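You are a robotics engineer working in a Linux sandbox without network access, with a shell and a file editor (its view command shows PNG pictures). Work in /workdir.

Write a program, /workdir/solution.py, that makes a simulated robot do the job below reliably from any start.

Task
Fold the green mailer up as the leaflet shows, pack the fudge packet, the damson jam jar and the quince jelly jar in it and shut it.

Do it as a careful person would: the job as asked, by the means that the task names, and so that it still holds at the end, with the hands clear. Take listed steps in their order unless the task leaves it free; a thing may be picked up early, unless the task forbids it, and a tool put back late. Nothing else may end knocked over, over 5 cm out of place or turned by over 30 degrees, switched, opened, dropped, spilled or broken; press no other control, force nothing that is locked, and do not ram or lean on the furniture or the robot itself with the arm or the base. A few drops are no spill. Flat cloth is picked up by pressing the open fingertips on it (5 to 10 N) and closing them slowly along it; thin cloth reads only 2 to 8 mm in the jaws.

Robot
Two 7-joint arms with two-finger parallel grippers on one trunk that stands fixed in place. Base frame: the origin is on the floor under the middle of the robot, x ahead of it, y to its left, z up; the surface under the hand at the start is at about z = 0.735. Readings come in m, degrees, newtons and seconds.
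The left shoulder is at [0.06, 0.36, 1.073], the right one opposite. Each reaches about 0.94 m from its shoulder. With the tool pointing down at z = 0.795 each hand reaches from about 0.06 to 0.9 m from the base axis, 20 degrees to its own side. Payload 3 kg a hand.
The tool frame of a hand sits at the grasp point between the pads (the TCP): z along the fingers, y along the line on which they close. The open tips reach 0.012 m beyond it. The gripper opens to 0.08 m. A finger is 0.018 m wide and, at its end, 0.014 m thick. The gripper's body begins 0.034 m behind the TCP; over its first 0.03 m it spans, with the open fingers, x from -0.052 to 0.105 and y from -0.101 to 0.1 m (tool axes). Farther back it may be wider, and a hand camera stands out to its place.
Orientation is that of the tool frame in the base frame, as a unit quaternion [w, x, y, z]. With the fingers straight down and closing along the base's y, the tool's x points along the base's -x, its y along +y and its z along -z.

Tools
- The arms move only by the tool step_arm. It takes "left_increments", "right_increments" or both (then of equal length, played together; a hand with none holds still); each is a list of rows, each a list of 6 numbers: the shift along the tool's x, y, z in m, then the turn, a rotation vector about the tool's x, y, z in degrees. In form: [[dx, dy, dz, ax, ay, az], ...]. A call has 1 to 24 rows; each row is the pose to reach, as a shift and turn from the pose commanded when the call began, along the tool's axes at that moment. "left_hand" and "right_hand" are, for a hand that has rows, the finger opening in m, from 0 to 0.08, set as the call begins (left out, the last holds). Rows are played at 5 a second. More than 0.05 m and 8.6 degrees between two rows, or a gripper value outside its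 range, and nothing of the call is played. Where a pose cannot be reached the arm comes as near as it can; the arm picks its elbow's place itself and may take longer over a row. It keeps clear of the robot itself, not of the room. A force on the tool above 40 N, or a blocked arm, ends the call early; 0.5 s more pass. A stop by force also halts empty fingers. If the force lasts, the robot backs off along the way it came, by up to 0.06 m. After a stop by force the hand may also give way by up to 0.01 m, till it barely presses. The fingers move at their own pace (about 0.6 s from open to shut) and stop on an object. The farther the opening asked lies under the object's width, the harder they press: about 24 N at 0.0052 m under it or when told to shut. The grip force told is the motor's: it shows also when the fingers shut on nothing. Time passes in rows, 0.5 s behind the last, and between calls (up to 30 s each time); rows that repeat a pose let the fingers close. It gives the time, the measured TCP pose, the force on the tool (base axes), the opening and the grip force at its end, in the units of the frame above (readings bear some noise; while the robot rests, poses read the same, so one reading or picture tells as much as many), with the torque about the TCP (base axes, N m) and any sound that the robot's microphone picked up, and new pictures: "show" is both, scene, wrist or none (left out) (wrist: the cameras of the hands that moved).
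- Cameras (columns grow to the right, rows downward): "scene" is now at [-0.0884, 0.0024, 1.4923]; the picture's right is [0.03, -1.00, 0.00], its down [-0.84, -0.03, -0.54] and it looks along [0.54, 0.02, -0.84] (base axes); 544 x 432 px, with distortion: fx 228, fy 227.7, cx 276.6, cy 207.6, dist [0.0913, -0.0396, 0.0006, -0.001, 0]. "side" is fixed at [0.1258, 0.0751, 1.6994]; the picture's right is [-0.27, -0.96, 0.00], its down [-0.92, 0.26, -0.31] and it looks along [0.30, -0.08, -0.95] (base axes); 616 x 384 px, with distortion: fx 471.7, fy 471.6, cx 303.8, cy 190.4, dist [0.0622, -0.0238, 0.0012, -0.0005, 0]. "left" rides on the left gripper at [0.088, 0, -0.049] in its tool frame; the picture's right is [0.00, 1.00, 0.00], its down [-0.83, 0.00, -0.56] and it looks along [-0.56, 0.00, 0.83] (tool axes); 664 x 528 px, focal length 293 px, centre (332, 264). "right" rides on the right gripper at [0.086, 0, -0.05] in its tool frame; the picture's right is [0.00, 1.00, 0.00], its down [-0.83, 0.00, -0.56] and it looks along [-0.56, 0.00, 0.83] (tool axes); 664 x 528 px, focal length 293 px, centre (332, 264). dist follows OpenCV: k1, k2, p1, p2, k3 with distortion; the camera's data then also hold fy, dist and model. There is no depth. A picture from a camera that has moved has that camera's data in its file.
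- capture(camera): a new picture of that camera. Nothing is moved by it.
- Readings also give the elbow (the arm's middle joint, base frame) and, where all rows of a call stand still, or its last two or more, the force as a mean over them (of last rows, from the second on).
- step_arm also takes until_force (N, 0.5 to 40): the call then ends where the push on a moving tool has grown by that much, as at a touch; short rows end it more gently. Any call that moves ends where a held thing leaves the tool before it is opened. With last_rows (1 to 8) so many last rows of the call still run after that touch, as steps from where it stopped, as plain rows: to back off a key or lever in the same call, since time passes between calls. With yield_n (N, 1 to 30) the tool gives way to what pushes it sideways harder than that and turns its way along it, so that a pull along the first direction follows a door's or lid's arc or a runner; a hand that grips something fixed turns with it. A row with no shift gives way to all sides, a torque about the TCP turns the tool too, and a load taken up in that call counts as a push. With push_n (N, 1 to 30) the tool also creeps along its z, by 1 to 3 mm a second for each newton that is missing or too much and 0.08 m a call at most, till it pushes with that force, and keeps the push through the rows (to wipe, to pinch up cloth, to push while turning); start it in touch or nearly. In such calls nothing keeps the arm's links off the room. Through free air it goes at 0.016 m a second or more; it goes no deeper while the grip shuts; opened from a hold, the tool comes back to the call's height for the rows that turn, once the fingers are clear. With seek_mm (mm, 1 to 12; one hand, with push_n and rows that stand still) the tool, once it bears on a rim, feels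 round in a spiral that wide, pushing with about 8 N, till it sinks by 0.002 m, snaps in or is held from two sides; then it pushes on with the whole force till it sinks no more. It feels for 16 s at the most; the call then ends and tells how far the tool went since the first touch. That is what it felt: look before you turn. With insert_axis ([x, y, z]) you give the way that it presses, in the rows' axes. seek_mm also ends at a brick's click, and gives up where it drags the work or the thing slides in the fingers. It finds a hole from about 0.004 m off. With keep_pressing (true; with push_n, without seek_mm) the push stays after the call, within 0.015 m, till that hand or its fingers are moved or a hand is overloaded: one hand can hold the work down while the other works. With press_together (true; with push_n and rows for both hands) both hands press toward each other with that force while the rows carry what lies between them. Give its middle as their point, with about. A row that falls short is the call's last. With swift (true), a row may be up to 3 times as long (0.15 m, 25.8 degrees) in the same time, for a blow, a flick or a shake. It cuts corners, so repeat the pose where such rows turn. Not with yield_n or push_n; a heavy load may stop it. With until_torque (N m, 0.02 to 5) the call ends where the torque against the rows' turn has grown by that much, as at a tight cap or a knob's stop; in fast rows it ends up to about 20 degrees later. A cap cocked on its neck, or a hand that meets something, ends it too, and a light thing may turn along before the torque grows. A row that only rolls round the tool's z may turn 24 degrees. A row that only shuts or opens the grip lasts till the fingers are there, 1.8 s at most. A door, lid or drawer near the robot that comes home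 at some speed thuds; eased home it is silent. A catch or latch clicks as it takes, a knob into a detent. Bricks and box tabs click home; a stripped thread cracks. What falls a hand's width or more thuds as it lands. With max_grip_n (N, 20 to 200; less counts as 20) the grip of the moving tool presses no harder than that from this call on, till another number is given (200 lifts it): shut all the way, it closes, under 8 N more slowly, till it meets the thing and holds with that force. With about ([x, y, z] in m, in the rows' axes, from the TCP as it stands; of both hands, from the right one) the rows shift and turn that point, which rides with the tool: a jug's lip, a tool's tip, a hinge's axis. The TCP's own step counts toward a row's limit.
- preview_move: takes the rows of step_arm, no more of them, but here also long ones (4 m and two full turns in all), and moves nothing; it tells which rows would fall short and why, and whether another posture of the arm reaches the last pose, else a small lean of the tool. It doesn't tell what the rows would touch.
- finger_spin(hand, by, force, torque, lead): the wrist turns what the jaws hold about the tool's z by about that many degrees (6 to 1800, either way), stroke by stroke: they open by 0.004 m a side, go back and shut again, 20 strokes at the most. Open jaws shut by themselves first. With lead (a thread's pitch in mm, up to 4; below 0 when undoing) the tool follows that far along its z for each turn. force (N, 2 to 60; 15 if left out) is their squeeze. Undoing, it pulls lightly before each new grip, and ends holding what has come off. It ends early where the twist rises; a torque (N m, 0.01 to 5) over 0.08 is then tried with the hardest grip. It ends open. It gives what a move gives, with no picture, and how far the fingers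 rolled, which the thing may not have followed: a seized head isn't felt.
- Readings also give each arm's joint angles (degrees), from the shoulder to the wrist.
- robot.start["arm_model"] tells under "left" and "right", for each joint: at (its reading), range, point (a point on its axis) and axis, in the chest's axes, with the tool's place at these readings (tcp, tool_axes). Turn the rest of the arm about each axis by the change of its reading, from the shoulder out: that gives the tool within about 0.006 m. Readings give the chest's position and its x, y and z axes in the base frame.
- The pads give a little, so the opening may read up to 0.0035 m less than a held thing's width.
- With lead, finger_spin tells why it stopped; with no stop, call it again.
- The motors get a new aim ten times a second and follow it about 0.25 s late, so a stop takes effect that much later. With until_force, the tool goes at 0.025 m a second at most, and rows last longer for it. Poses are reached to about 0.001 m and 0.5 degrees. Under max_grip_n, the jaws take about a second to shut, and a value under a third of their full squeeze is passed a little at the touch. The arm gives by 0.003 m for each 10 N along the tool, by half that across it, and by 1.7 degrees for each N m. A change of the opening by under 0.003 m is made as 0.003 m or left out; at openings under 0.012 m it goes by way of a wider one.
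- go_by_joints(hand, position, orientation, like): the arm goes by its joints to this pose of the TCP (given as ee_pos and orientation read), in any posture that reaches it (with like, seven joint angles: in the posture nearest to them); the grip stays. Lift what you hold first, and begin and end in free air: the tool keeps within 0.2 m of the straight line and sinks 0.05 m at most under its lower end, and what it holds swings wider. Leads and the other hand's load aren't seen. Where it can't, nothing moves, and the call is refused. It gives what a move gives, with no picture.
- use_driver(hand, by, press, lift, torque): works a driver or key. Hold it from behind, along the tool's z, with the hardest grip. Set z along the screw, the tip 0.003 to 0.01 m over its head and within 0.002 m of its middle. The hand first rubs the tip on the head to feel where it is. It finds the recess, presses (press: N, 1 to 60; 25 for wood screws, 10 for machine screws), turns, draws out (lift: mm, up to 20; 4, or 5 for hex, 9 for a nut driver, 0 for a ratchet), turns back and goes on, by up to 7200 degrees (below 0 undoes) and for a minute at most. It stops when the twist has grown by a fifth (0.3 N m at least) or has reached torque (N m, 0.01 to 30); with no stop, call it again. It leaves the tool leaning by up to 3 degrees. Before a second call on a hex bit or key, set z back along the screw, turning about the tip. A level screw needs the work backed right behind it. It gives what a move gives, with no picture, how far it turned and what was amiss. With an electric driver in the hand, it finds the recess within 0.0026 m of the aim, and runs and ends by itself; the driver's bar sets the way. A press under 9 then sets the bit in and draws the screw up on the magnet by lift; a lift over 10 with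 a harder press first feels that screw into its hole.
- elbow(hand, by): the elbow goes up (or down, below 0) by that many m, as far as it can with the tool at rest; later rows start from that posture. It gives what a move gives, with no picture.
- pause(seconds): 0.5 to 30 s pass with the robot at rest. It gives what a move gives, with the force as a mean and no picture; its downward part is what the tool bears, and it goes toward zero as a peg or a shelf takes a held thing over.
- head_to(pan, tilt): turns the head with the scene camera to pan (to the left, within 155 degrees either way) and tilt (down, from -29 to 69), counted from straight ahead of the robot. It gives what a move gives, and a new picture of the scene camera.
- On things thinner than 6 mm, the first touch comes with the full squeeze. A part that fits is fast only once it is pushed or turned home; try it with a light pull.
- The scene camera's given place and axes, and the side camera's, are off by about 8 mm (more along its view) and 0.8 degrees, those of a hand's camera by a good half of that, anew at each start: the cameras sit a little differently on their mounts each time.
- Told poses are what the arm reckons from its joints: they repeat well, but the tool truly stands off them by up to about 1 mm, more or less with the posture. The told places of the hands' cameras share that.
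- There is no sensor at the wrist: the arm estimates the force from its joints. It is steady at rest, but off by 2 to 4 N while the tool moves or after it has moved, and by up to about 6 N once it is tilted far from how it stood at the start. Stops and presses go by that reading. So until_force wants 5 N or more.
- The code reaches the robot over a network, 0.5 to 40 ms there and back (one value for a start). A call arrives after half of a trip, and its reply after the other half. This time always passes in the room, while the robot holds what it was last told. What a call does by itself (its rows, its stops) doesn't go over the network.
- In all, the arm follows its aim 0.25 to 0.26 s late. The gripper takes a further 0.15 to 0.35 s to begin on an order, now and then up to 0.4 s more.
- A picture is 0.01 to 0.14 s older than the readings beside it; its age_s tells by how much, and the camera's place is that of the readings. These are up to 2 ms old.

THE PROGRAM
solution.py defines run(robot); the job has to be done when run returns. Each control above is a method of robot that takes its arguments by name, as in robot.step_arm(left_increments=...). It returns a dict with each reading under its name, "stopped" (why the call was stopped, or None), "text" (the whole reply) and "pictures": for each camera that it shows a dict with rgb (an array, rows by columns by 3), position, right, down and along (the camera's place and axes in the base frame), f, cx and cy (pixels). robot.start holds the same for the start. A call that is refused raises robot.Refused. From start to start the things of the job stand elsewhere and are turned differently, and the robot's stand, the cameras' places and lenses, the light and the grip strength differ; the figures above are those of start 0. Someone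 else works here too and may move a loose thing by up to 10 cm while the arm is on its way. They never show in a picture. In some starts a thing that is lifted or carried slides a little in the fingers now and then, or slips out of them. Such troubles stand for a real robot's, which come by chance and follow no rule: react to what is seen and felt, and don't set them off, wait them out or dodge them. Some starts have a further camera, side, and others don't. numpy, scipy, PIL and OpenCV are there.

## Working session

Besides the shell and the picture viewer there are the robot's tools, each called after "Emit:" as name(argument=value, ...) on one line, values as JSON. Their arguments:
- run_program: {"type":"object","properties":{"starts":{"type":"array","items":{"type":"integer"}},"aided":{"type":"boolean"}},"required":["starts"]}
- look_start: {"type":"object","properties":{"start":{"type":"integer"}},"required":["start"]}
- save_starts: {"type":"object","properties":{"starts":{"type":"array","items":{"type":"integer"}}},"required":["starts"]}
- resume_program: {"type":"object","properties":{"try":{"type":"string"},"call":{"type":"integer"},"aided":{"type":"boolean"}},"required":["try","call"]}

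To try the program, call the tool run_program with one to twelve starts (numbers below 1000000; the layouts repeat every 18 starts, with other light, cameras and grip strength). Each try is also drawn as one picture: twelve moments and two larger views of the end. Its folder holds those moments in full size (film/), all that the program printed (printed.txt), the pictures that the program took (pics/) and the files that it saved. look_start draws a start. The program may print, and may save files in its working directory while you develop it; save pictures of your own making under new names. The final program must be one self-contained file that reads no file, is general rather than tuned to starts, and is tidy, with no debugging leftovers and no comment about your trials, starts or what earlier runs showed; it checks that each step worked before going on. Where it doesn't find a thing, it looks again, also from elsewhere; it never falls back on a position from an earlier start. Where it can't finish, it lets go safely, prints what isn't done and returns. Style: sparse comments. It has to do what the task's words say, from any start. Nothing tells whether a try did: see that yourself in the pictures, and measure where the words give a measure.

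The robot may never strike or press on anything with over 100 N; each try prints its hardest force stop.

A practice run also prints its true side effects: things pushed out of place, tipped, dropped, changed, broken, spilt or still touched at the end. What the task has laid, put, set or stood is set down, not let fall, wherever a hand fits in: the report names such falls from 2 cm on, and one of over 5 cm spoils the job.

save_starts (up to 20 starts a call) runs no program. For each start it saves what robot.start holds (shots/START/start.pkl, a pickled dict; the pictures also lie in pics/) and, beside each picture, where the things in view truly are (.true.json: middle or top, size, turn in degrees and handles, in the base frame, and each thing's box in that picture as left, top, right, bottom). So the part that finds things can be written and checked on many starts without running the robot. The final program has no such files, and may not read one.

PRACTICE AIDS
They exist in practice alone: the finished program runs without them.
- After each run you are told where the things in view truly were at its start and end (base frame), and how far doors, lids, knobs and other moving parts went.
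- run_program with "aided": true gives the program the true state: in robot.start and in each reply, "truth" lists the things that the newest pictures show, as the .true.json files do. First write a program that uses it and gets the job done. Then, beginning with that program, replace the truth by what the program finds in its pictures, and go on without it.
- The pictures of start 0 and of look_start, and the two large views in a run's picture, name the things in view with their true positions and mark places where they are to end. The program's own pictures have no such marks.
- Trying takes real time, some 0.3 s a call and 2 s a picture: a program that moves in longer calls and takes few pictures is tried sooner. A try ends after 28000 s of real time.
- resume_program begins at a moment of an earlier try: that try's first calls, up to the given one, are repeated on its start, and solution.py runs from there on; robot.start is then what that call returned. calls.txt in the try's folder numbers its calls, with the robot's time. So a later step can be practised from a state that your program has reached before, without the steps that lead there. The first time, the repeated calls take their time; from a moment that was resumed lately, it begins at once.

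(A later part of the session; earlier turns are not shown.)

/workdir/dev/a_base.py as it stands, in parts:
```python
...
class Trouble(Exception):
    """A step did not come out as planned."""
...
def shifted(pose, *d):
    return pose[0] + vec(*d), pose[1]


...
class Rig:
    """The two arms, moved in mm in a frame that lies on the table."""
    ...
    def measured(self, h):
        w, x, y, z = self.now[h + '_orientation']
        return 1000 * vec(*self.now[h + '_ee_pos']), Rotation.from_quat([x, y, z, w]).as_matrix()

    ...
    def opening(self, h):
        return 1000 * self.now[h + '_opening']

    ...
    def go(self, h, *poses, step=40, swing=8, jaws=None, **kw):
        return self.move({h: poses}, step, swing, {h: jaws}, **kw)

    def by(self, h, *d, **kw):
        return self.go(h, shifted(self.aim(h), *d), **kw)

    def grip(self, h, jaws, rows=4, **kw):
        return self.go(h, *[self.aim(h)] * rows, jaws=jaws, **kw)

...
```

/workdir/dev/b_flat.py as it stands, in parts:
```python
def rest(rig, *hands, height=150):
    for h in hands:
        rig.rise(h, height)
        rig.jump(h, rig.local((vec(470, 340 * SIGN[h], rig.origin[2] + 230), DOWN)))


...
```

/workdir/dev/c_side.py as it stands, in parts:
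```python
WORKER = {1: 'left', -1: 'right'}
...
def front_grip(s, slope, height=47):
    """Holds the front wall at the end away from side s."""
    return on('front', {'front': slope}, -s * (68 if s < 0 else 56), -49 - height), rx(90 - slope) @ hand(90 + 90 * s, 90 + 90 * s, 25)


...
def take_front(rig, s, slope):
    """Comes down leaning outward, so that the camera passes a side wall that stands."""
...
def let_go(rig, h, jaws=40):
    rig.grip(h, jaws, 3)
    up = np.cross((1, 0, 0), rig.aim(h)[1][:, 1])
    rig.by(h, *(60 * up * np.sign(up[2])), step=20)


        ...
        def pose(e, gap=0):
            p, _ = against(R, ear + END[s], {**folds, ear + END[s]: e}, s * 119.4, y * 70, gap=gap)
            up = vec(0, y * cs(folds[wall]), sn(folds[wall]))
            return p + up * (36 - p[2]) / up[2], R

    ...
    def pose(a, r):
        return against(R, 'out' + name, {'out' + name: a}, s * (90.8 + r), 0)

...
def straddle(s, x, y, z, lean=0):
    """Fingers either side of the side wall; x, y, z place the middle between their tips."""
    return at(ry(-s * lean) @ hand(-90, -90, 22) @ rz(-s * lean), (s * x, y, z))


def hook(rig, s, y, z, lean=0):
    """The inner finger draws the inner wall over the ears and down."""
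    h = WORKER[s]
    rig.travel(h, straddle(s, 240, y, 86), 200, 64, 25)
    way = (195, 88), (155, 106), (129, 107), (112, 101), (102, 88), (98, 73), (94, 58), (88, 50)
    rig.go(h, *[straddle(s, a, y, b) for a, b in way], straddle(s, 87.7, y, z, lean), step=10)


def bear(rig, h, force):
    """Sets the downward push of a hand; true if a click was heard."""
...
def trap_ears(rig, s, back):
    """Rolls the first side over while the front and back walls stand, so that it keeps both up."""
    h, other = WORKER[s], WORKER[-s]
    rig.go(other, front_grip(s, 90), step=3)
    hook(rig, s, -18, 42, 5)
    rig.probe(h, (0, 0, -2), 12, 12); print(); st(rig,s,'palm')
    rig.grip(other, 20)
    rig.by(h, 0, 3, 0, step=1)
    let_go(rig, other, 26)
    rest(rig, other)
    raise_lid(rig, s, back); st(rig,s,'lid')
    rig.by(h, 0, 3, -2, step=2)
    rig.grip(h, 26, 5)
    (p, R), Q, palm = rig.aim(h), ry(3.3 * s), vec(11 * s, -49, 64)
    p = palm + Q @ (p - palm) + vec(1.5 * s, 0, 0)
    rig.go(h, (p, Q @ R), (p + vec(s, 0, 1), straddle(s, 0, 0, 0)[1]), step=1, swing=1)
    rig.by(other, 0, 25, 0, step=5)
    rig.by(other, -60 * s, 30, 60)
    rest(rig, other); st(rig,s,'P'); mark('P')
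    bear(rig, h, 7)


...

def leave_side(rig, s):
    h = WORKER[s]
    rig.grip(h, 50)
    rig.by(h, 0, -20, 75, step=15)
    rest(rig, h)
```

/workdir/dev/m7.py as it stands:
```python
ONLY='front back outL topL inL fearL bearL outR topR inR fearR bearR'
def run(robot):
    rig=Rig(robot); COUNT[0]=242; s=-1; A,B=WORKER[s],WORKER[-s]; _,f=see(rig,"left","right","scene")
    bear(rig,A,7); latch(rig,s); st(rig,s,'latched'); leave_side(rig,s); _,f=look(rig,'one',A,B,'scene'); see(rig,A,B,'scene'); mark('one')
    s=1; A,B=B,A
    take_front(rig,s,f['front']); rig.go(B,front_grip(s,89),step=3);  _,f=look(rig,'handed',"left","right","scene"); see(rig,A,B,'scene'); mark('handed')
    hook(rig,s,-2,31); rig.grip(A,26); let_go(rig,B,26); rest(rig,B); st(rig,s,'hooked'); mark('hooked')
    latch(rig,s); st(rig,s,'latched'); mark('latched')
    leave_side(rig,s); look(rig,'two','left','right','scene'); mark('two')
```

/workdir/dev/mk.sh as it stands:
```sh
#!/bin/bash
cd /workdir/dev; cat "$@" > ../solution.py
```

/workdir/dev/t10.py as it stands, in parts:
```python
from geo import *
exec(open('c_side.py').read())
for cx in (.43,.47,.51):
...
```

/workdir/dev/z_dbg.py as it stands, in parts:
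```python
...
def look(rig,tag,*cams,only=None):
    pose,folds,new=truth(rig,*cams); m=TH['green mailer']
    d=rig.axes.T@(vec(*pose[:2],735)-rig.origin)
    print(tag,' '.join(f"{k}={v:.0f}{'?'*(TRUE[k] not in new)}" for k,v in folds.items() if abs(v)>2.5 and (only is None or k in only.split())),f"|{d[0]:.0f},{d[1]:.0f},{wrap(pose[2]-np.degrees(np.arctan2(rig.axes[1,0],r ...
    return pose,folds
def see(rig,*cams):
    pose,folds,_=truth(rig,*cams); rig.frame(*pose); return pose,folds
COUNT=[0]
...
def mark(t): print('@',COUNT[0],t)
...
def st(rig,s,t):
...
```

Emit:
resume_program(try="109_start4", call=242, aided=true)

```text
start 4: the program crashed; ended at 484 s after 89 calls; force stops 0; side effects: treat fudge broken; treat box left side is still touched; treat box left inner is still touched; treat box left roll is still touched; picture: runs/110_start4/film.png
truly, at the start (base frame, m): green mailer middle [0.458, 0.042, 0.736], turned 40.0 degrees; fudge packet middle [0.344, -0.242, 0.744], turned 117.0 degrees; green mailer inside top [0.455, 0.046, 0.738], turned 40.0 degrees; damson jam jar middle [0.414, 0.286, 0.755], turned -87.0 degrees; quince jelly jar middle [0.563, 0.285, 0.755], turned -8.0 degrees; green mailer left front ear middle [0.424, -0.088, 0.736], turned to -0.0 degrees (shut 90.0, open 0.0); green mailer left outer wall middle [0.363, -0.036, 0.736], turned to -0.0 degrees (shut 90.0, open 0.0); green mailer left wall top middle [0.336, -0.058, 0.736], turned to -0.0 degrees (shut 90.0, open 0.0); green mailer left inner wall middle [0.31, -0.079, 0.736], turned to -0.0 degrees (shut 90.0, open 0.0); green mailer front wall middle [0.509, -0.019, 0.736], turned to 0.0 degrees (shut 90.0, open 0.0); green mailer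 right inner wall middle [0.605, 0.164, 0.736], turned to -0.0 degrees (shut 90.0, open 0.0); green mailer left back ear middle [0.324, 0.034, 0.736], turned to 0.0 degrees (shut 90.0, open 0.0); green mailer right wall top middle [0.579, 0.143, 0.736], turned to -0.0 degrees (shut 90.0, open 0.0); green mailer right lid wing middle [0.435, 0.23, 0.736], turned to 0.0 degrees (shut 90.0, open 0.0); green mailer right back ear middle [0.491, 0.173, 0.736], turned to 0.0 degrees (shut 90.0, open 0.0); green mailer back wall middle [0.406, 0.105, 0.736], turned to -0.0 degrees (shut 90.0, open 0.0)
truly, at the end (base frame, m): green mailer middle [0.447, -0.002, 0.737], turned 86.0 degrees; fudge packet middle [0.42, -0.44, 0.744], turned -180.0 degrees; green mailer inside top [0.443, -0.001, 0.738], turned 86.0 degrees; damson jam jar middle [0.381, 0.47, 0.755], turned -87.0 degrees; quince jelly jar middle [0.5, 0.47, 0.755], turned -8.0 degrees; green mailer left front ear middle [0.489, -0.092, 0.773], turned to 90.5 degrees (shut 90.0, open 0.0); green mailer left inner wall middle [0.442, -0.08, 0.772], turned to 101.6 degrees (shut 90.0, open 0.0); green mailer left outer wall middle [0.441, -0.092, 0.768], turned to 89.9 degrees (shut 90.0, open 0.0); green mailer left wall top middle [0.441, -0.089, 0.801], turned to 66.1 degrees (shut 90.0, open 0.0); green mailer left back ear middle [0.398, -0.086, 0.773], turned to 89.4 degrees (shut 90.0, open 0.0); green mailer front wall middle [0.514, -0.007, 0.762], turned to 55.7 degrees (shut 90.0, open 0.0); green mailer back wall middle [0.385, 0.003, 0.765], turned to 64.2 degrees (shut 90.0, open 0.0); green mailer left lid wing middle [0.343, -0.097, 0.836], turned to 0.0 degrees (shut 90.0, open 0.0); green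 mailer lid middle [0.35, 0.005, 0.836], turned to -0.2 degrees (shut 90.0, open 0.0); green mailer right front ear middle [0.502, 0.083, 0.773], turned to 87.2 degrees (shut 90.0, open 0.0); green mailer right back ear middle [0.411, 0.094, 0.773], turned to 75.4 degrees (shut 90.0, open 0.0)
truly, parts that move: green mailer left front ear turns from 90 (shut) to 0 (open) degrees: -0 at the start, -0 to 93.6 on the way, 90.5 at the end; green mailer left outer wall turns from 90 (shut) to 0 (open) degrees: -0 at the start, -0 to 90.5 on the way, 89.9 at the end; green mailer left wall top turns from 90 (shut) to 0 (open) degrees: -0 at the start, -0 to 76.1 on the way, 66.1 at the end; green mailer left inner wall turns from 90 (shut) to 0 (open) degrees: -0 at the start, -0 to 120.7 on the way, 101.6 at the end; green mailer front wall turns from 90 (shut) to 0 (open) degrees: 0 at the start, 0 to 89.7 on the way, 55.7 at the end; green mailer right inner wall turns from 90 (shut) to 0 (open) degrees: -0 at the start, -0 to 1.1 on the way, 1.1 at the end; green mailer left back ear turns from 90 (shut) to 0 (open) degrees: 0 at the start, 0 to 90.4 on the way, 89.4 at the end; green mailer right wall top turns from 90 (shut) to 0 (open) degrees: -0 at the start, -0 to 0.1 on the way, 0.1 at the end
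1.] [-1. -2.  6.] [ 0.31  0.03 -0.08] box1,-3,-4.0 T0 
shut f76 b76 l0 o90.3 t60.5 tab=84.47,3.9 g=35.7 op8.9 [-84. -21.  41.] [-0. -0.  7.] [-0.05  0.23 -0.05] box4,3,-0.4 T0 
light f75 b75 l0 o90.4 t57.4 tab=82.65,4.3 g=7.1 op9.8 [-84. -21.  41.] [ 1. -0.  1.] [0.08 0.3  0.14] box3,4,-0.3 T0 
30 f75 b75 l0 o90.4 t56.7 tab=81.91,4.4 g=7.6 op10.2 [-84. -21.  40.] [-2.  7. 30.] [-0.31 -0.01 -0.05] box3,4,0.0 T0 
open f55 b67 l0 o88.9 t59.4 tab=68.98,6.6 g=1.6 op20.2 [-84. -22.  40.] [2. 1. 2.] [0.13 0.39 0.  ] box-0,4,-0.5 T0 
shifted f55 b67 l0 o88.7 t67.1 tab=69.21,5.6 g=1.9 op20.4 [-84.  -6.  39.] [ 2. -6. 16.] [0.2  0.41 0.22] box-1,21,-0.3 T0 
37 f56 b66 l0 o88.7 t71.5 tab=68.70,5.3 g=3.5 op20.8 [-84.  -6.  38.] [-1. -2. 36.] [-0.26  0.44  0.12] box-1,21,-0.3 T0 
shut f56 b66 l0 o89.3 t71.3 tab=79.64,3.1 g=29.3 op13.9 [-86.  -7.  38.] [-5. -0. 22.] [-0.19  0.51 -0.06] box2,14,-4.5 T3 
jam f56 b65 l-0 o90.0 t61.1 tab=71.39,5.3 g=4.5 op18.7 [-85.  -7.  39.] [-3. -1. 18.] [0.05 0.29 0.05] box-2,20,-1.0 T0 
shut f56 b65 l-0 o90.2 t62.8 tab=84.57,3.7 g=36.3 op9.0 [-85.  -7.  38.] [-3.  1. 23.] [-0.11  0.23 -0.04] box3,21,-0.8 T0 
light f55 b65 l-0 o90.1 t62.7 tab=84.47,3.7 g=3.7 op9.2 [-85.  -7.  38.] [-0.  0.  2.] [ 0.12  0.1  -0.01] box3,22,-0.5 T0 
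30 f56 b65 l-0 o90.5 t63.2 tab=84.20,3.6 g=4.4 op9.3 [-85.  -7.  38.] [-6.  3. 29.] [-0.22  0.12 -0.1 ] box3,22,-0.2 T0 
open f55 b65 l-0 o88.8 t60.6 tab=69.78,6.2 g=0.5 op20.4 [-84.  -7.  38.] [0. 1. 2.] [0.13 0.03 0.14] box-0,21,-1.3 T0 
37 f56 b65 l-0 o88.6 t72.0 tab=69.54,5.0 g=4.3 op21.0 [-84.  -9.  37.] [-3.  4. 38.] [-0.34  0.46  0.  ] box-0,21,-0.9 T0 
shut f56 b65 l-0 o89.2 t71.6 tab=79.29,3.1 g=35.1 op14.6 [-87.  -9.  37.] [-3.  1. 21.] [-0.2   0.63  0.01] box1,17,-3.5 T4 
jam f56 b64 l-0 o89.9 t66.1 tab=71.02,4.9 g=6.7 op19.5 [-86.  -9.  37.] [-5. -2. 20.] [ 0.05  0.43 -0.02] box-0,17,-3.9 T0 
Traceback (most recent call last):
  File "solution.py", line 616, in run
    bear(rig,A,7); latch(rig,s); st(rig,s,'latched'); leave_side(rig,s); _,f=look(rig,'one',A,B,'scene'); see(rig,A,B,'scene'); mark('one')
                   ~~~~~^^^^^^^
  File "solution.py", line 605, in latch
    raise Trouble('the tab did not click into its slot')
<run_path>.Trouble: the tab did not click into its slot
```

```bash
cd /workdir/runs; cut -c1-200 110_start4/printed.txt | grep -v '^  [lr] p' | head -4
```

```text
shut f79 b79 l0 o89.5 t71.1 tab=79.42,3.1 g=36.2 op12.8 [-86. -21.  40.] [ 0. -0.  8.] [ 0.05  0.55 -0.02] box2,-4,-3.6 T1 
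jam f76 b76 l0 o89.4 t63.9 tab=72.47,5.0 g=3.2 op17.3 [-85. -21.  41.] [-1. -2.  6.] [ 0.31  0.03 -0.08] box1,-3,-4.0 T0 
shut f76 b76 l0 o90.3 t60.5 tab=84.47,3.9 g=35.7 op8.9 [-84. -21.  41.] [-0. -0.  7.] [-0.05  0.23 -0.05] box4,3,-0.4 T0 
light f75 b75 l0 o90.4 t57.4 tab=82.65,4.3 g=7.1 op9.8 [-84. -21.  41.] [ 1. -0.  1.] [0.08 0.3  0.14] box3,4,-0.3 T0 
```

```bash
cd /workdir/dev; python - <<'E'
c=open('c_side.py').read()
a=c.index("    bear(rig, h, 7)\n"); b=c.index('def leave_side')
c=c[:a]+'''    bear(rig, h, 9)
    rig.grip(h, 18, 20); st(rig,s,'18')
    rig.go(h, shifted(rig.pose(h), 0, 0, 2), step=1); st(rig,s,'up')


def latch(rig, s):
    """The jaws sweep the tab over its slot and then hold it there lightly while the palm presses it home."""
    h = WORKER[s]

    def loosen(jaws):
        rig.grip(h, jaws, 8)
        rig.goal[h] = rig.measured(h)

    for _ in range(3):
        rig.grip(h, 0, 6); st(rig,s,'shut')
        for _ in range(5):
            if rig.opening(h) > 11:
                rig.by(h, 0, 0, .8); st(rig,s,'jam')
        if rig.opening(h) > 11:
            loosen(rig.opening(h) + 3)
            continue
        bear(rig, h, 18)
        for more in (.2, .6, 1):
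            loosen(rig.opening(h) + more); st(rig,s,'light')
            if rig.now[h + '_grip_force'] < 12:
                break
        if bear(rig, h, 30):
            return
        st(rig,s,'30')
        loosen(18); st(rig,s,'open')
        if rig.pose(h)[0][1] < -10:
            rig.by(h, 0, 0, 3, step=2)
            rig.by(h, 0, 18, 0, step=8); st(rig,s,'shifted')
        if bear(rig, h, 37):
            return
        st(rig,s,'37')
        bear(rig, h, 6)
        rig.by(h, 0, 0, 3, step=2)
    raise Trouble('the tab did not click into its slot')


'''+c[b:]
open('c_side.py','w').write(c)
E
sed -i "s/    bear(rig,A,7); latch/    bear(rig,A,9); rig.grip(A,18,20); st(rig,s,'18'); rig.go(A,shifted(rig.pose(A),0,0,2),step=1); st(rig,s,'up'); latch/" m7.py
./mk.sh a_base.py z_dbg.py b_flat.py c_side.py m7.py
```

```text
(no output)
```

Emit:
resume_program(try="109_start4", call=242, aided=true)

```text
start 4: the program crashed; ended at 508 s after 123 calls; force stops 0; side effects: treat fudge broken; treat box left side is still touched; treat box left inner is still touched; picture: runs/111_start4/film.png
truly, at the start (base frame, m): green mailer middle [0.458, 0.042, 0.736], turned 40.0 degrees; fudge packet middle [0.344, -0.242, 0.744], turned 117.0 degrees; green mailer inside top [0.455, 0.046, 0.738], turned 40.0 degrees; damson jam jar middle [0.414, 0.286, 0.755], turned -87.0 degrees; quince jelly jar middle [0.563, 0.285, 0.755], turned -8.0 degrees; green mailer left front ear middle [0.424, -0.088, 0.736], turned to -0.0 degrees (shut 90.0, open 0.0); green mailer left outer wall middle [0.363, -0.036, 0.736], turned to -0.0 degrees (shut 90.0, open 0.0); green mailer left wall top middle [0.336, -0.058, 0.736], turned to -0.0 degrees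 (shut 90.0, open 0.0); green mailer left inner wall middle [0.31, -0.079, 0.736], turned to -0.0 degrees (shut 90.0, open 0.0); green mailer front wall middle [0.509, -0.019, 0.736], turned to 0.0 degrees (shut 90.0, open 0.0); green mailer right inner wall middle [0.605, 0.164, 0.736], turned to -0.0 degrees (shut 90.0, open 0.0); green mailer left back ear middle [0.324, 0.034, 0.736], turned to 0.0 degrees (shut 90.0, open 0.0); green mailer right wall top middle [0.579, 0.143, 0.736], turned to -0.0 degrees (shut 90.0, open 0.0); green mailer right lid wing middle [0.435, 0.23, 0.736], turned to 0.0 degrees (shut 90.0, open 0.0); green mailer right back ear middle [0.491, 0.173, 0.736], turned to 0.0 degrees (shut 90.0, open 0.0); green mailer back wall middle [0.406, 0.105, 0.736], turned to -0.0 degrees (shut 90.0, open 0.0)
truly, at the end (base frame, m): green mailer middle [0.445, -0.003, 0.744], turned 90.0 degrees; fudge packet middle [0.42, -0.44, 0.744], turned -180.0 degrees; damson jam jar middle [0.381, 0.47, 0.755], turned -87.0 degrees; quince jelly jar middle [0.5, 0.47, 0.755], turned -8.0 degrees; green mailer left front ear middle [0.476, -0.09, 0.783], turned to 89.2 degrees (shut 90.0, open 0.0); green mailer left inner wall middle [0.441, -0.081, 0.781], turned to 104.7 degrees (shut 90.0, open 0.0); green mailer left outer wall middle [0.441, -0.093, 0.776], turned to 89.4 degrees (shut 90.0, open 0.0); green mailer left wall top middle [0.438, -0.09, 0.809], turned to 63.6 degrees (shut 90.0, open 0.0); green mailer front wall middle [0.498, -0.002, 0.78], turned to 76.0 degrees (shut 90.0, open 0.0); green mailer back wall middle [0.385, -0.002, 0.768], turned to 76.5 degrees (shut 90.0, open 0.0); green mailer left lid wing middle [0.359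, -0.104, 0.843], turned to 0.0 degrees (shut 90.0, open 0.0); green mailer lid middle [0.358, -0.001, 0.842], turned to -0.2 degrees (shut 90.0, open 0.0); green mailer right front ear middle [0.476, 0.086, 0.78], turned to 87.2 degrees (shut 90.0, open 0.0); green mailer right back ear middle [0.406, 0.089, 0.772], turned to 78.3 degrees (shut 90.0, open 0.0); green mailer right outer wall middle [0.442, 0.106, 0.768], turned to 57.2 degrees (shut 90.0, open 0.0); green mailer tuck flap middle [0.332, 0.0, 0.912], turned to 0.1 degrees (shut 90.0, open 0.0)
truly, parts that move: green mailer left front ear turns from 90 (shut) to 0 (open) degrees: -0 at the start, -0 to 91 on the way, 89.2 at the end; green mailer left outer wall turns from 90 (shut) to 0 (open) degrees: -0 at the start, -0 to 90.4 on the way, 89.4 at the end; green mailer left wall top turns from 90 (shut) to 0 (open) degrees: -0 at the start, -0 to 78 on the way, 63.6 at the end; green mailer left inner wall turns from 90 (shut) to 0 (open) degrees: -0 at the start, -0 to 119.3 on the way, 104.7 at the end; green mailer front wall turns from 90 (shut) to 0 (open) degrees: 0 at the start, 0 to 81.6 on the way, 76 at the end; green mailer right inner wall turns from 90 (shut) to 0 (open) degrees: -0 at the start, -0 to -0 on the way, -0 at the end; green mailer left back ear turns from 90 (shut) to 0 (open) degrees: 0 at the start, 0 to 0 on the way, 0 at the end; green mailer right wall top turns from 90 (shut) to 0 (open) degrees: -0 at the start, -0 to -0 on the way, -0 at the end
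 b77 l0 o89.4 t62.6 tab=70.91,5.5 g=2.5 op18.6 [-84.  -8.  40.] [ 2. -5. 18.] [-0.14  0.28 -0.02] box-0,17,-0.0 T0 
37 f76 b77 l0 o89.2 t67.2 tab=70.47,5.1 g=4.9 op19.1 [-84.  -8.  39.] [-2.  1. 38.] [-0.47  0.31 -0.05] box0,17,0.0 T0 
shut f77 b77 l0 o90.2 t62.3 tab=84.48,3.8 g=35.8 op9.0 [-85.  -4.  41.] [ 0. -3.  2.] [ 0.49  0.18 -0.07] box3,21,0.2 T0 
light f77 b77 l0 o90.4 t60.2 tab=84.15,3.9 g=3.4 op9.2 [-84.  -5.  41.] [ 1. -2.  2.] [0.46 0.25 0.07] box3,21,0.0 T0 
30 f77 b77 l0 o90.3 t60.8 tab=84.12,3.9 g=4.1 op9.2 [-84.  -6.  40.] [-2.  4. 29.] [-0.4   0.26 -0.05] box4,20,0.2 T1 
open f76 b77 l-0 o89.9 t56.4 tab=70.82,6.0 g=0.8 op18.4 [-84.  -6.  40.] [ 0. -0.  2.] [ 0.21  0.35 -0.08] box-0,20,-0.8 T0 
37 f77 b77 l-0 o89.2 t69.0 tab=72.46,4.5 g=1.1 op18.0 [-81.  -8.  38.] [ 5. -0. 36.] [-0.34  0.39  0.  ] box4,18,-1.3 T0 
shut f77 b77 l-0 o90.1 t63.8 tab=84.52,3.6 g=35.8 op9.0 [-85.  -4.  40.] [ 1. -2.  2.] [ 0.27  0.16 -0.02] box3,24,0.5 T0 
light f77 b77 l-0 o90.3 t61.2 tab=84.54,3.9 g=3.2 op9.1 [-84.  -4.  39.] [ 0. -0.  1.] [ 0.15  0.19 -0.01] box3,23,0.3 T0 
30 f77 b77 l-0 o90.3 t61.3 tab=84.09,3.8 g=3.5 op9.3 [-84.  -7.  39.] [-3.  4. 30.] [-0.42  0.14  0.04] box4,22,0.4 T1 
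open f76 b76 l-0 o89.9 t54.4 tab=71.17,6.2 g=0.8 op18.4 [-84.  -7.  39.] [1. 1. 1.] [ 0.08  0.28 -0.04] box-0,22,-0.9 T0 
37 f76 b76 l-0 o89.6 t65.5 tab=70.96,5.1 g=4.8 op18.9 [-84.  -9.  37.] [-3.  4. 38.] [-0.56  0.3  -0.23] box0,21,-0.9 T0 
  MSG stopped in row 2 (right hand): the held thing left the tool; the commanded pose is now the measured one
  l p=[342 -5 230] F=[-1 2 1] o=56 q=[ 1 -14  2 152  1 43  2]
  r p=[-84 -4 40] F=[1 0 1] o=18 q=[  2  34  28 124  -8  45 -145]
Traceback (most recent call last):
  File "solution.py", line 622, in run
    bear(rig,A,9); rig.grip(A,18,20); st(rig,s,'18'); rig.go(A,shifted(rig.pose(A),0,0,2),step=1); st(rig,s,'up'); latch(rig,s); st(rig,s,'latched'); leave_side(rig,s); _,f=look(rig,'one',A,B,'scene'); see(rig,A,B,'scene'); mark('one')
                                                                                                                   ~~~~~^^^^^^^
  File "solution.py", line 611, in latch
    raise Trouble('the tab did not click into its slot')
<run_path>.Trouble: the tab did not click into its slot
```

```bash
cd /workdir/runs; cut -c1-200 111_start4/printed.txt | grep -v '^  [lr] p' | head -8; ls 111_start4/film
```

```text
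18 f80 b80 l0 o89.1 t77.1 tab=70.97,3.8 g=2.9 op18.6 [-85. -22.  40.] [ 2. -2.  9.] [0.22 0.27 0.12] box-1,0,-0.7 T0 
  MSG stopped in row 4 (right hand): the held thing left the tool; the commanded pose is now the measured one
up f80 b80 l0 o89.1 t74.8 tab=71.69,4.0 g=0.9 op18.0 [-84. -22.  41.] [ 0. -0.  2.] [ 0.19  0.22 -0.07] box0,1,-0.4 T1 stopped in row 4 (right hand): the held thing left the tool; the commanded pose i
shut f79 b79 l0 o89.9 t69.7 tab=84.59,3.0 g=29.8 op9.2 [-85. -22.  41.] [2. 1. 1.] [-0.    0.41  0.06] box3,1,0.2 T0 
light f77 b77 l0 o90.1 t61.0 tab=82.44,3.9 g=5.2 op10.1 [-84. -22.  41.] [1. 1. 3.] [0.08 0.24 0.09] box3,1,0.1 T0 
30 f77 b77 l0 o90.2 t60.9 tab=82.89,3.9 g=4.4 op10.0 [-84. -24.  40.] [-3.  4. 29.] [-0.38  0.25  0.07] box3,0,0.2 T1 
open f76 b77 l0 o89.8 t56.6 tab=71.14,6.0 g=0.9 op18.1 [-84. -24.  41.] [1. 1. 1.] [0.2  0.26 0.1 ] box-0,0,-0.8 T0 
shifted f76 b77 l0 o89.4 t62.6 tab=70.91,5.5 g=2.5 op18.6 [-84.  -8.  40.] [ 2. -5. 18.] [-0.14  0.28 -0.02] box-0,17,-0.0 T0 
00_418s.png
01_418s.png
02_428s.png
03_437s.png
04_443s.png
05_449s.png
06_458s.png
07_467s.png
08_475s.png
09_488s.png
10_495s.png
11_508s.png
```

```bash
cd /workdir/dev; python - <<'E'
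c=open('c_side.py').read()
a=c.index("    bear(rig, h, 9)\n"); b=c.index('def leave_side')
c=c[:a]+'''    centre_palm(rig, s)


def centre_palm(rig, s):
    """With the front wall held, the palm moves from the roll's end to its middle."""
    h = WORKER[s]
    take_front(rig, s, 82)
    rig.go(WORKER[-s], front_grip(s, 89), step=3)
    bear(rig, h, 9)
    rig.grip(h, 18, 12); st(rig,s,'18')
    z = rig.pose(h)[0][2] - straddle(s, 0, 0, 0)[0][2]
    rig.go(h, straddle(s, 87.4, -15, z + 5), step=1.5); st(rig,s,'up')
    rig.go(h, straddle(s, 87.4, 0, z + 4.5), step=3); st(rig,s,'moved')


def latch(rig, s):
    """The jaws sweep the tab over its slot and then hold it there lightly while the palm presses it home."""
    h = WORKER[s]

    def loosen(jaws):
        rig.grip(h, jaws, 8)
        rig.goal[h] = rig.measured(h)

    for jaws in (9, 0, 0):
        rig.grip(h, jaws, 8); st(rig,s,'shut')
        for _ in range(4):
            if rig.opening(h) > 11:
                rig.by(h, 0, 0, .8); st(rig,s,'jam')
        if rig.opening(h) > 11:
            loosen(rig.opening(h) + 3)
            continue
        for more in (.2, .6, 1):
            if rig.now[h + '_grip_force'] > 12:
                bear(rig, h, 15)
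                loosen(rig.opening(h) + more); st(rig,s,'light')
        if bear(rig, h, 30):
            return
        st(rig,s,'30')
        loosen(16); st(rig,s,'open')
        if bear(rig, h, 37):
            return
        st(rig,s,'37')
        bear(rig, h, 6)
        rig.by(h, 0, 0, 4, step=2)
    raise Trouble('the tab did not click into its slot')


'''+c[b:]
open('c_side.py','w').write(c)
E
cat > m7.py <<'E'
ONLY='front back outL topL inL fearL bearL outR topR inR fearR bearR'
def run(robot):
    rig=Rig(robot); COUNT[0]=242; s=-1; A,B=WORKER[s],WORKER[-s]; _,f=see(rig,"left","right","scene")
    centre_palm(rig,s); latch(rig,s); st(rig,s,'latched'); leave_side(rig,s); _,f=look(rig,'one',A,B,'scene'); see(rig,A,B,'scene'); mark('one')
    s=1; A,B=B,A
    take_front(rig,s,f['front']); let_go(rig,A); rig.go(B,front_grip(s,89),step=3); rest(rig,A); see(rig,A,B,'scene'); mark('handed')
    hook(rig,s,0,31); rig.grip(A,26); let_go(rig,B,26); rest(rig,B); st(rig,s,'hooked'); mark('hooked')
    latch(rig,s); st(rig,s,'latched'); mark('latched')
    leave_side(rig,s); look(rig,'two','left','right','scene'); mark('two')
E
./mk.sh a_base.py z_dbg.py b_flat.py c_side.py m7.py
```

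```text
(no output)
```

Emit:
resume_program(try="109_start4", call=242, aided=true)

```text
start 4: the program ran to its end; ended at 596 s after 218 calls; force stops 1, the hardest at 42 N; side effects: treat fudge broken; picture: runs/112_start4/film.png
truly, at the start (base frame, m): green mailer middle [0.458, 0.042, 0.736], turned 40.0 degrees; fudge packet middle [0.344, -0.242, 0.744], turned 117.0 degrees; green mailer inside top [0.455, 0.046, 0.738], turned 40.0 degrees; damson jam jar middle [0.414, 0.286, 0.755], turned -87.0 degrees; quince jelly jar middle [0.563, 0.285, 0.755], turned -8.0 degrees; green mailer left front ear middle [0.424, -0.088, 0.736], turned to -0.0 degrees (shut 90.0, open 0.0); green mailer left outer wall middle [0.363, -0.036, 0.736], turned to -0.0 degrees (shut 90.0, open 0.0); green mailer left wall top middle [0.336, -0.058, 0.736], turned to -0.0 degrees (shut 90.0, open 0.0); green mailer left inner wall middle [0.31, -0.079, 0.736], turned to -0.0 degrees (shut 90.0, open 0.0); green mailer front wall middle [0.509, -0.019, 0.736], turned to 0.0 degrees (shut 90.0, open 0.0); green mailer right inner wall middle [0.605, 0.164, 0.736], turned to -0.0 degrees (shut 90.0, open 0.0); green mailer left back ear middle [0.324, 0.034, 0.736], turned to 0.0 degrees (shut 90.0, open 0.0); green mailer right wall top middle [0.579, 0.143, 0.736], turned to -0.0 degrees (shut 90.0, open 0.0); green mailer right lid wing middle [0.435, 0.23, 0.736], turned to 0.0 degrees (shut 90.0, open 0.0); green mailer right back ear middle [0.491, 0.173, 0.736], turned to 0.0 degrees (shut 90.0, open 0.0); green mailer back wall middle [0.406, 0.105, 0.736], turned to -0.0 degrees (shut 90.0, open 0.0)
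truly, at the end (base frame, m): green mailer middle [0.466, -0.003, 0.736], turned 90.0 degrees; fudge packet middle [0.42, -0.44, 0.744], turned -180.0 degrees; damson jam jar middle [0.381, 0.47, 0.755], turned -87.0 degrees; quince jelly jar middle [0.5, 0.47, 0.755], turned -8.0 degrees; green mailer left lid wing middle [0.416, -0.105, 0.847], turned to -0.0 degrees (shut 90.0, open 0.0); green mailer right lid wing middle [0.415, 0.099, 0.846], turned to -0.1 degrees (shut 90.0, open 0.0); green mailer left wall top middle [0.467, -0.09, 0.8], turned to 78.3 degrees (shut 90.0, open 0.0); green mailer right wall top middle [0.466, 0.085, 0.799], turned to 90.5 degrees (shut 90.0, open 0.0); green mailer left outer wall middle [0.467, -0.094, 0.768], turned to 89.7 degrees (shut 90.0, open 0.0); green mailer right outer wall middle [0.466, 0.088, 0.768], turned to 89.6 degrees (shut 90.0, open 0.0); green mailer right front ear middle [0.494, 0.085, 0.767], turned to 89.4 degrees (shut 90.0, open 0.0); green mailer right inner wall middle [0.466, 0.081, 0.769], turned to 88.9 degrees (shut 90.0, open 0.0); green mailer tuck flap middle [0.414, -0.003, 0.922], turned to 0.1 degrees (shut 90.0, open 0.0); green mailer lid middle [0.416, -0.003, 0.847], turned to -0.5 degrees (shut 90.0, open 0.0); green mailer front wall middle [0.516, -0.003, 0.768], turned to 89.4 degrees (shut 90.0, open 0.0); green mailer back wall middle [0.417, -0.003, 0.768], turned to 89.3 degrees (shut 90.0, open 0.0)
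truly, parts that move: green mailer left front ear turns from 90 (shut) to 0 (open) degrees: -0 at the start, -0 to 90.2 on the way, 89.4 at the end; green mailer left outer wall turns from 90 (shut) to 0 (open) degrees: -0 at the start, -0 to 90.4 on the way, 89.7 at the end; green mailer left wall top turns from 90 (shut) to 0 (open) degrees: -0 at the start, -0 to 81.1 on the way, 78.3 at the end; green mailer left inner wall turns from 90 (shut) to 0 (open) degrees: -0 at the start, -0 to 113.3 on the way, 100.9 at the end; green mailer front wall turns from 90 (shut) to 0 (open) degrees: 0 at the start, 0 to 89.4 on the way, 89.4 at the end; green mailer right inner wall turns from 90 (shut) to 0 (open) degrees: -0 at the start, -0 to 110.1 on the way, 88.9 at the end; green mailer left back ear turns from 90 (shut) to 0 (open) degrees: 0 at the start, 0 to 0 on the way, 0 at the end; green mailer right wall top turns from 90 (shut) to 0 (open) degrees: -0 at the start, -0 to 99.3 on the way, 90.5 at the end
ab=84.56,3.2 g=35.8 op9.1 [-87.  -5.  42.] [-2.  1.  4.] [-0.07  0.05 -0.12] box1,-0,0.0 T0 
light f89 b78 l0 o90.1 t66.7 tab=84.38,3.3 g=3.4 op9.3 [-87.  -5.  42.] [ 1. -0.  2.] [ 0.34  0.31 -0.04] box1,0,0.0 T0 
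30 f89 b79 l0 o90.4 t70.1 tab=83.44,2.9 g=5.1 op9.8 [-87.  -6.  41.] [-4.  8. 31.] [-0.6   0.45  0.07] box1,-1,0.2 T0 
open f89 b80 l0 o90.4 t73.7 tab=83.31,2.5 g=0.1 op15.8 [-86.  -7.  40.] [-1.  7. 25.] [-0.57  0.23  0.06] box1,-1,0.2 T0 
  MSG stopped in row 2 (right hand): the force on the tool passed its limit at 42 N (the readings are from after the stop); the commanded pose is now the measured one
  l p=[ 69 -51 49] F=[1 0 2] o=3 q=[ -2 33 32 132 34 11 -98]
  r p=[-85 -9 40] F=[ 0 -2 1] o=16 q=[  2  33  27 125  -8  42 -145]
latched f89 b81 l-0 o90.4 t79.5 tab=83.38,1.8 g=0.1 CLICK op15.8 [-85.  -9.  39.] [-2.  6. 25.] [-0.56  0.15  0.01] box1,-0,0.5 T0 heard: click
one front=89 back=88 fearL=90? outL=90 topL=78 inL=101 fearR=87 bearR=88? outR=58 |-0,-0,0.5 
@ 386 one
@ 400 handed
hooked f89 b88 l-1 o89.6 t97.8 tab=57.44,5.8 g=0.6 op26.3 [87. -4. 43.] [-0.  0.  2.] [-0.25 -0.22  0.15] box8,-0,0.2 T0 
@ 412 hooked
shut f89 b88 l-1 o90.4 t82.6 tab=68.20,3.3 g=25.5 op17.8 [87. -4. 44.] [1. 1. 4.] [-0.15  0.35  0.02] box5,-1,0.1 T0 
jam f89 b88 l-1 o90.4 t82.4 tab=68.31,3.3 g=24.6 op17.8 [87. -4. 44.] [1. 1. 4.] [-0.17  0.35  0.02] box4,-1,0.1 T0 
jam f89 b88 l-1 o90.0 t70.3 tab=84.56,2.9 g=36.2 op9.2 [87. -5. 44.] [0. 1. 0.] [-0.22 -0.02  0.06] box-0,-1,-0.1 T0 
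  MSG stopped in row 2 (left hand): the held thing left the tool; the commanded pose is now the measured one
  l p=[87 -4 44] F=[0 1 2] o=9 q=[  5  33  25 123  -4  46 -148]
  r p=[-338  -6 230] F=[ 2 -1 1] o=26 q=[ 2 -14  0 152  0 43  3]
light f89 b88 l-1 o90.1 t70.4 tab=84.55,2.9 g=35.6 op9.2 [87. -5. 44.] [ 2.  4. 15.] [-0.43 -0.14  0.18] box-1,-2,-0.0 T0 
light f89 b88 l-1 o90.2 t69.7 tab=82.90,3.0 g=0.6 op10.4 [87. -6. 42.] [ 0.  2. 12.] [-0.41 -0.03  0.  ] box-1,-2,-0.0 T0 
30 f89 b88 l-0 o90.2 t72.5 tab=84.58,2.6 g=36.4 op9.3 [86. -6. 41.] [ 2.  5. 29.] [-0.01 -0.14 -0.09] box-1,-2,0.2 T0 
open f89 b88 l-0 o89.7 t75.6 tab=83.26,2.4 g=0.1 op16.3 [86. -6. 41.] [-1. -1.  1.] [-0.23 -0.16  0.25] box-1,-2,0.4 T0 
latched f89 b89 l-0 o90.3 t90.5 tab=83.27,0.5 g=0.1 CLICK op16.3 [85. -6. 39.] [-1.  5. 27.] [-0.93 -0.2   0.05] box-1,-2,0.3 T0 heard: click
@ 453 latched
two front=89 back=89 fearL=90? outL=90 topL=78 inL=101? fearR=89 bearR=85? outR=90 topR=90 inR=89 |-1,-2,0.2 
@ 460 two
```

```bash
cd /workdir/runs; cut -c1-150 112_start4/printed.txt | grep -v '^  [lr] p' | head -8
```

```text
18 f88 b81 l1 o89.0 t80.9 tab=70.99,3.4 g=3.0 op18.6 [-85. -22.  39.] [ 3. -1.  8.] [-0.12  0.27  0.01] box-1,1,-0.2 T0 
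  MSG stopped in row 4 (right hand): the held thing left the tool; the commanded pose is now the measured one
up f88 b80 l1 o89.2 t75.9 tab=74.50,3.3 g=0.8 op17.9 [-87. -19.  44.] [3. 0. 0.] [0.14 0.15 0.17] box-0,0,-0.1 T0 
moved f88 b80 l0 o89.3 t74.2 tab=75.21,3.3 g=1.1 op17.9 [-87.  -4.  43.] [ 4. -1.  1.] [0.22 0.37 0.18] box-0,1,-0.2 T0 
  MSG stopped in row 4 (right hand): the held thing left the tool; the commanded pose is now the measured one
shut f89 b80 l0 o90.0 t68.9 tab=84.50,3.1 g=35.8 op9.1 [-88.  -4.  43.] [ 3. -1.  1.] [0.12 0.29 0.08] box0,0,-0.1 T0 stopped in row 4 (right hand): t
light f89 b80 l0 o90.3 t68.4 tab=84.52,3.1 g=36.8 op9.1 [-87.  -5.  43.] [ 0.  3. 14.] [0.29 0.42 0.1 ] box1,-0,0.2 T0 
light f89 b79 l0 o89.9 t70.2 tab=82.78,3.0 g=6.6 op10.3 [-87.  -5.  41.] [-0.  3. 11.] [-0.35  0.42  0.19] box0,-0,-0.0 T0 
```

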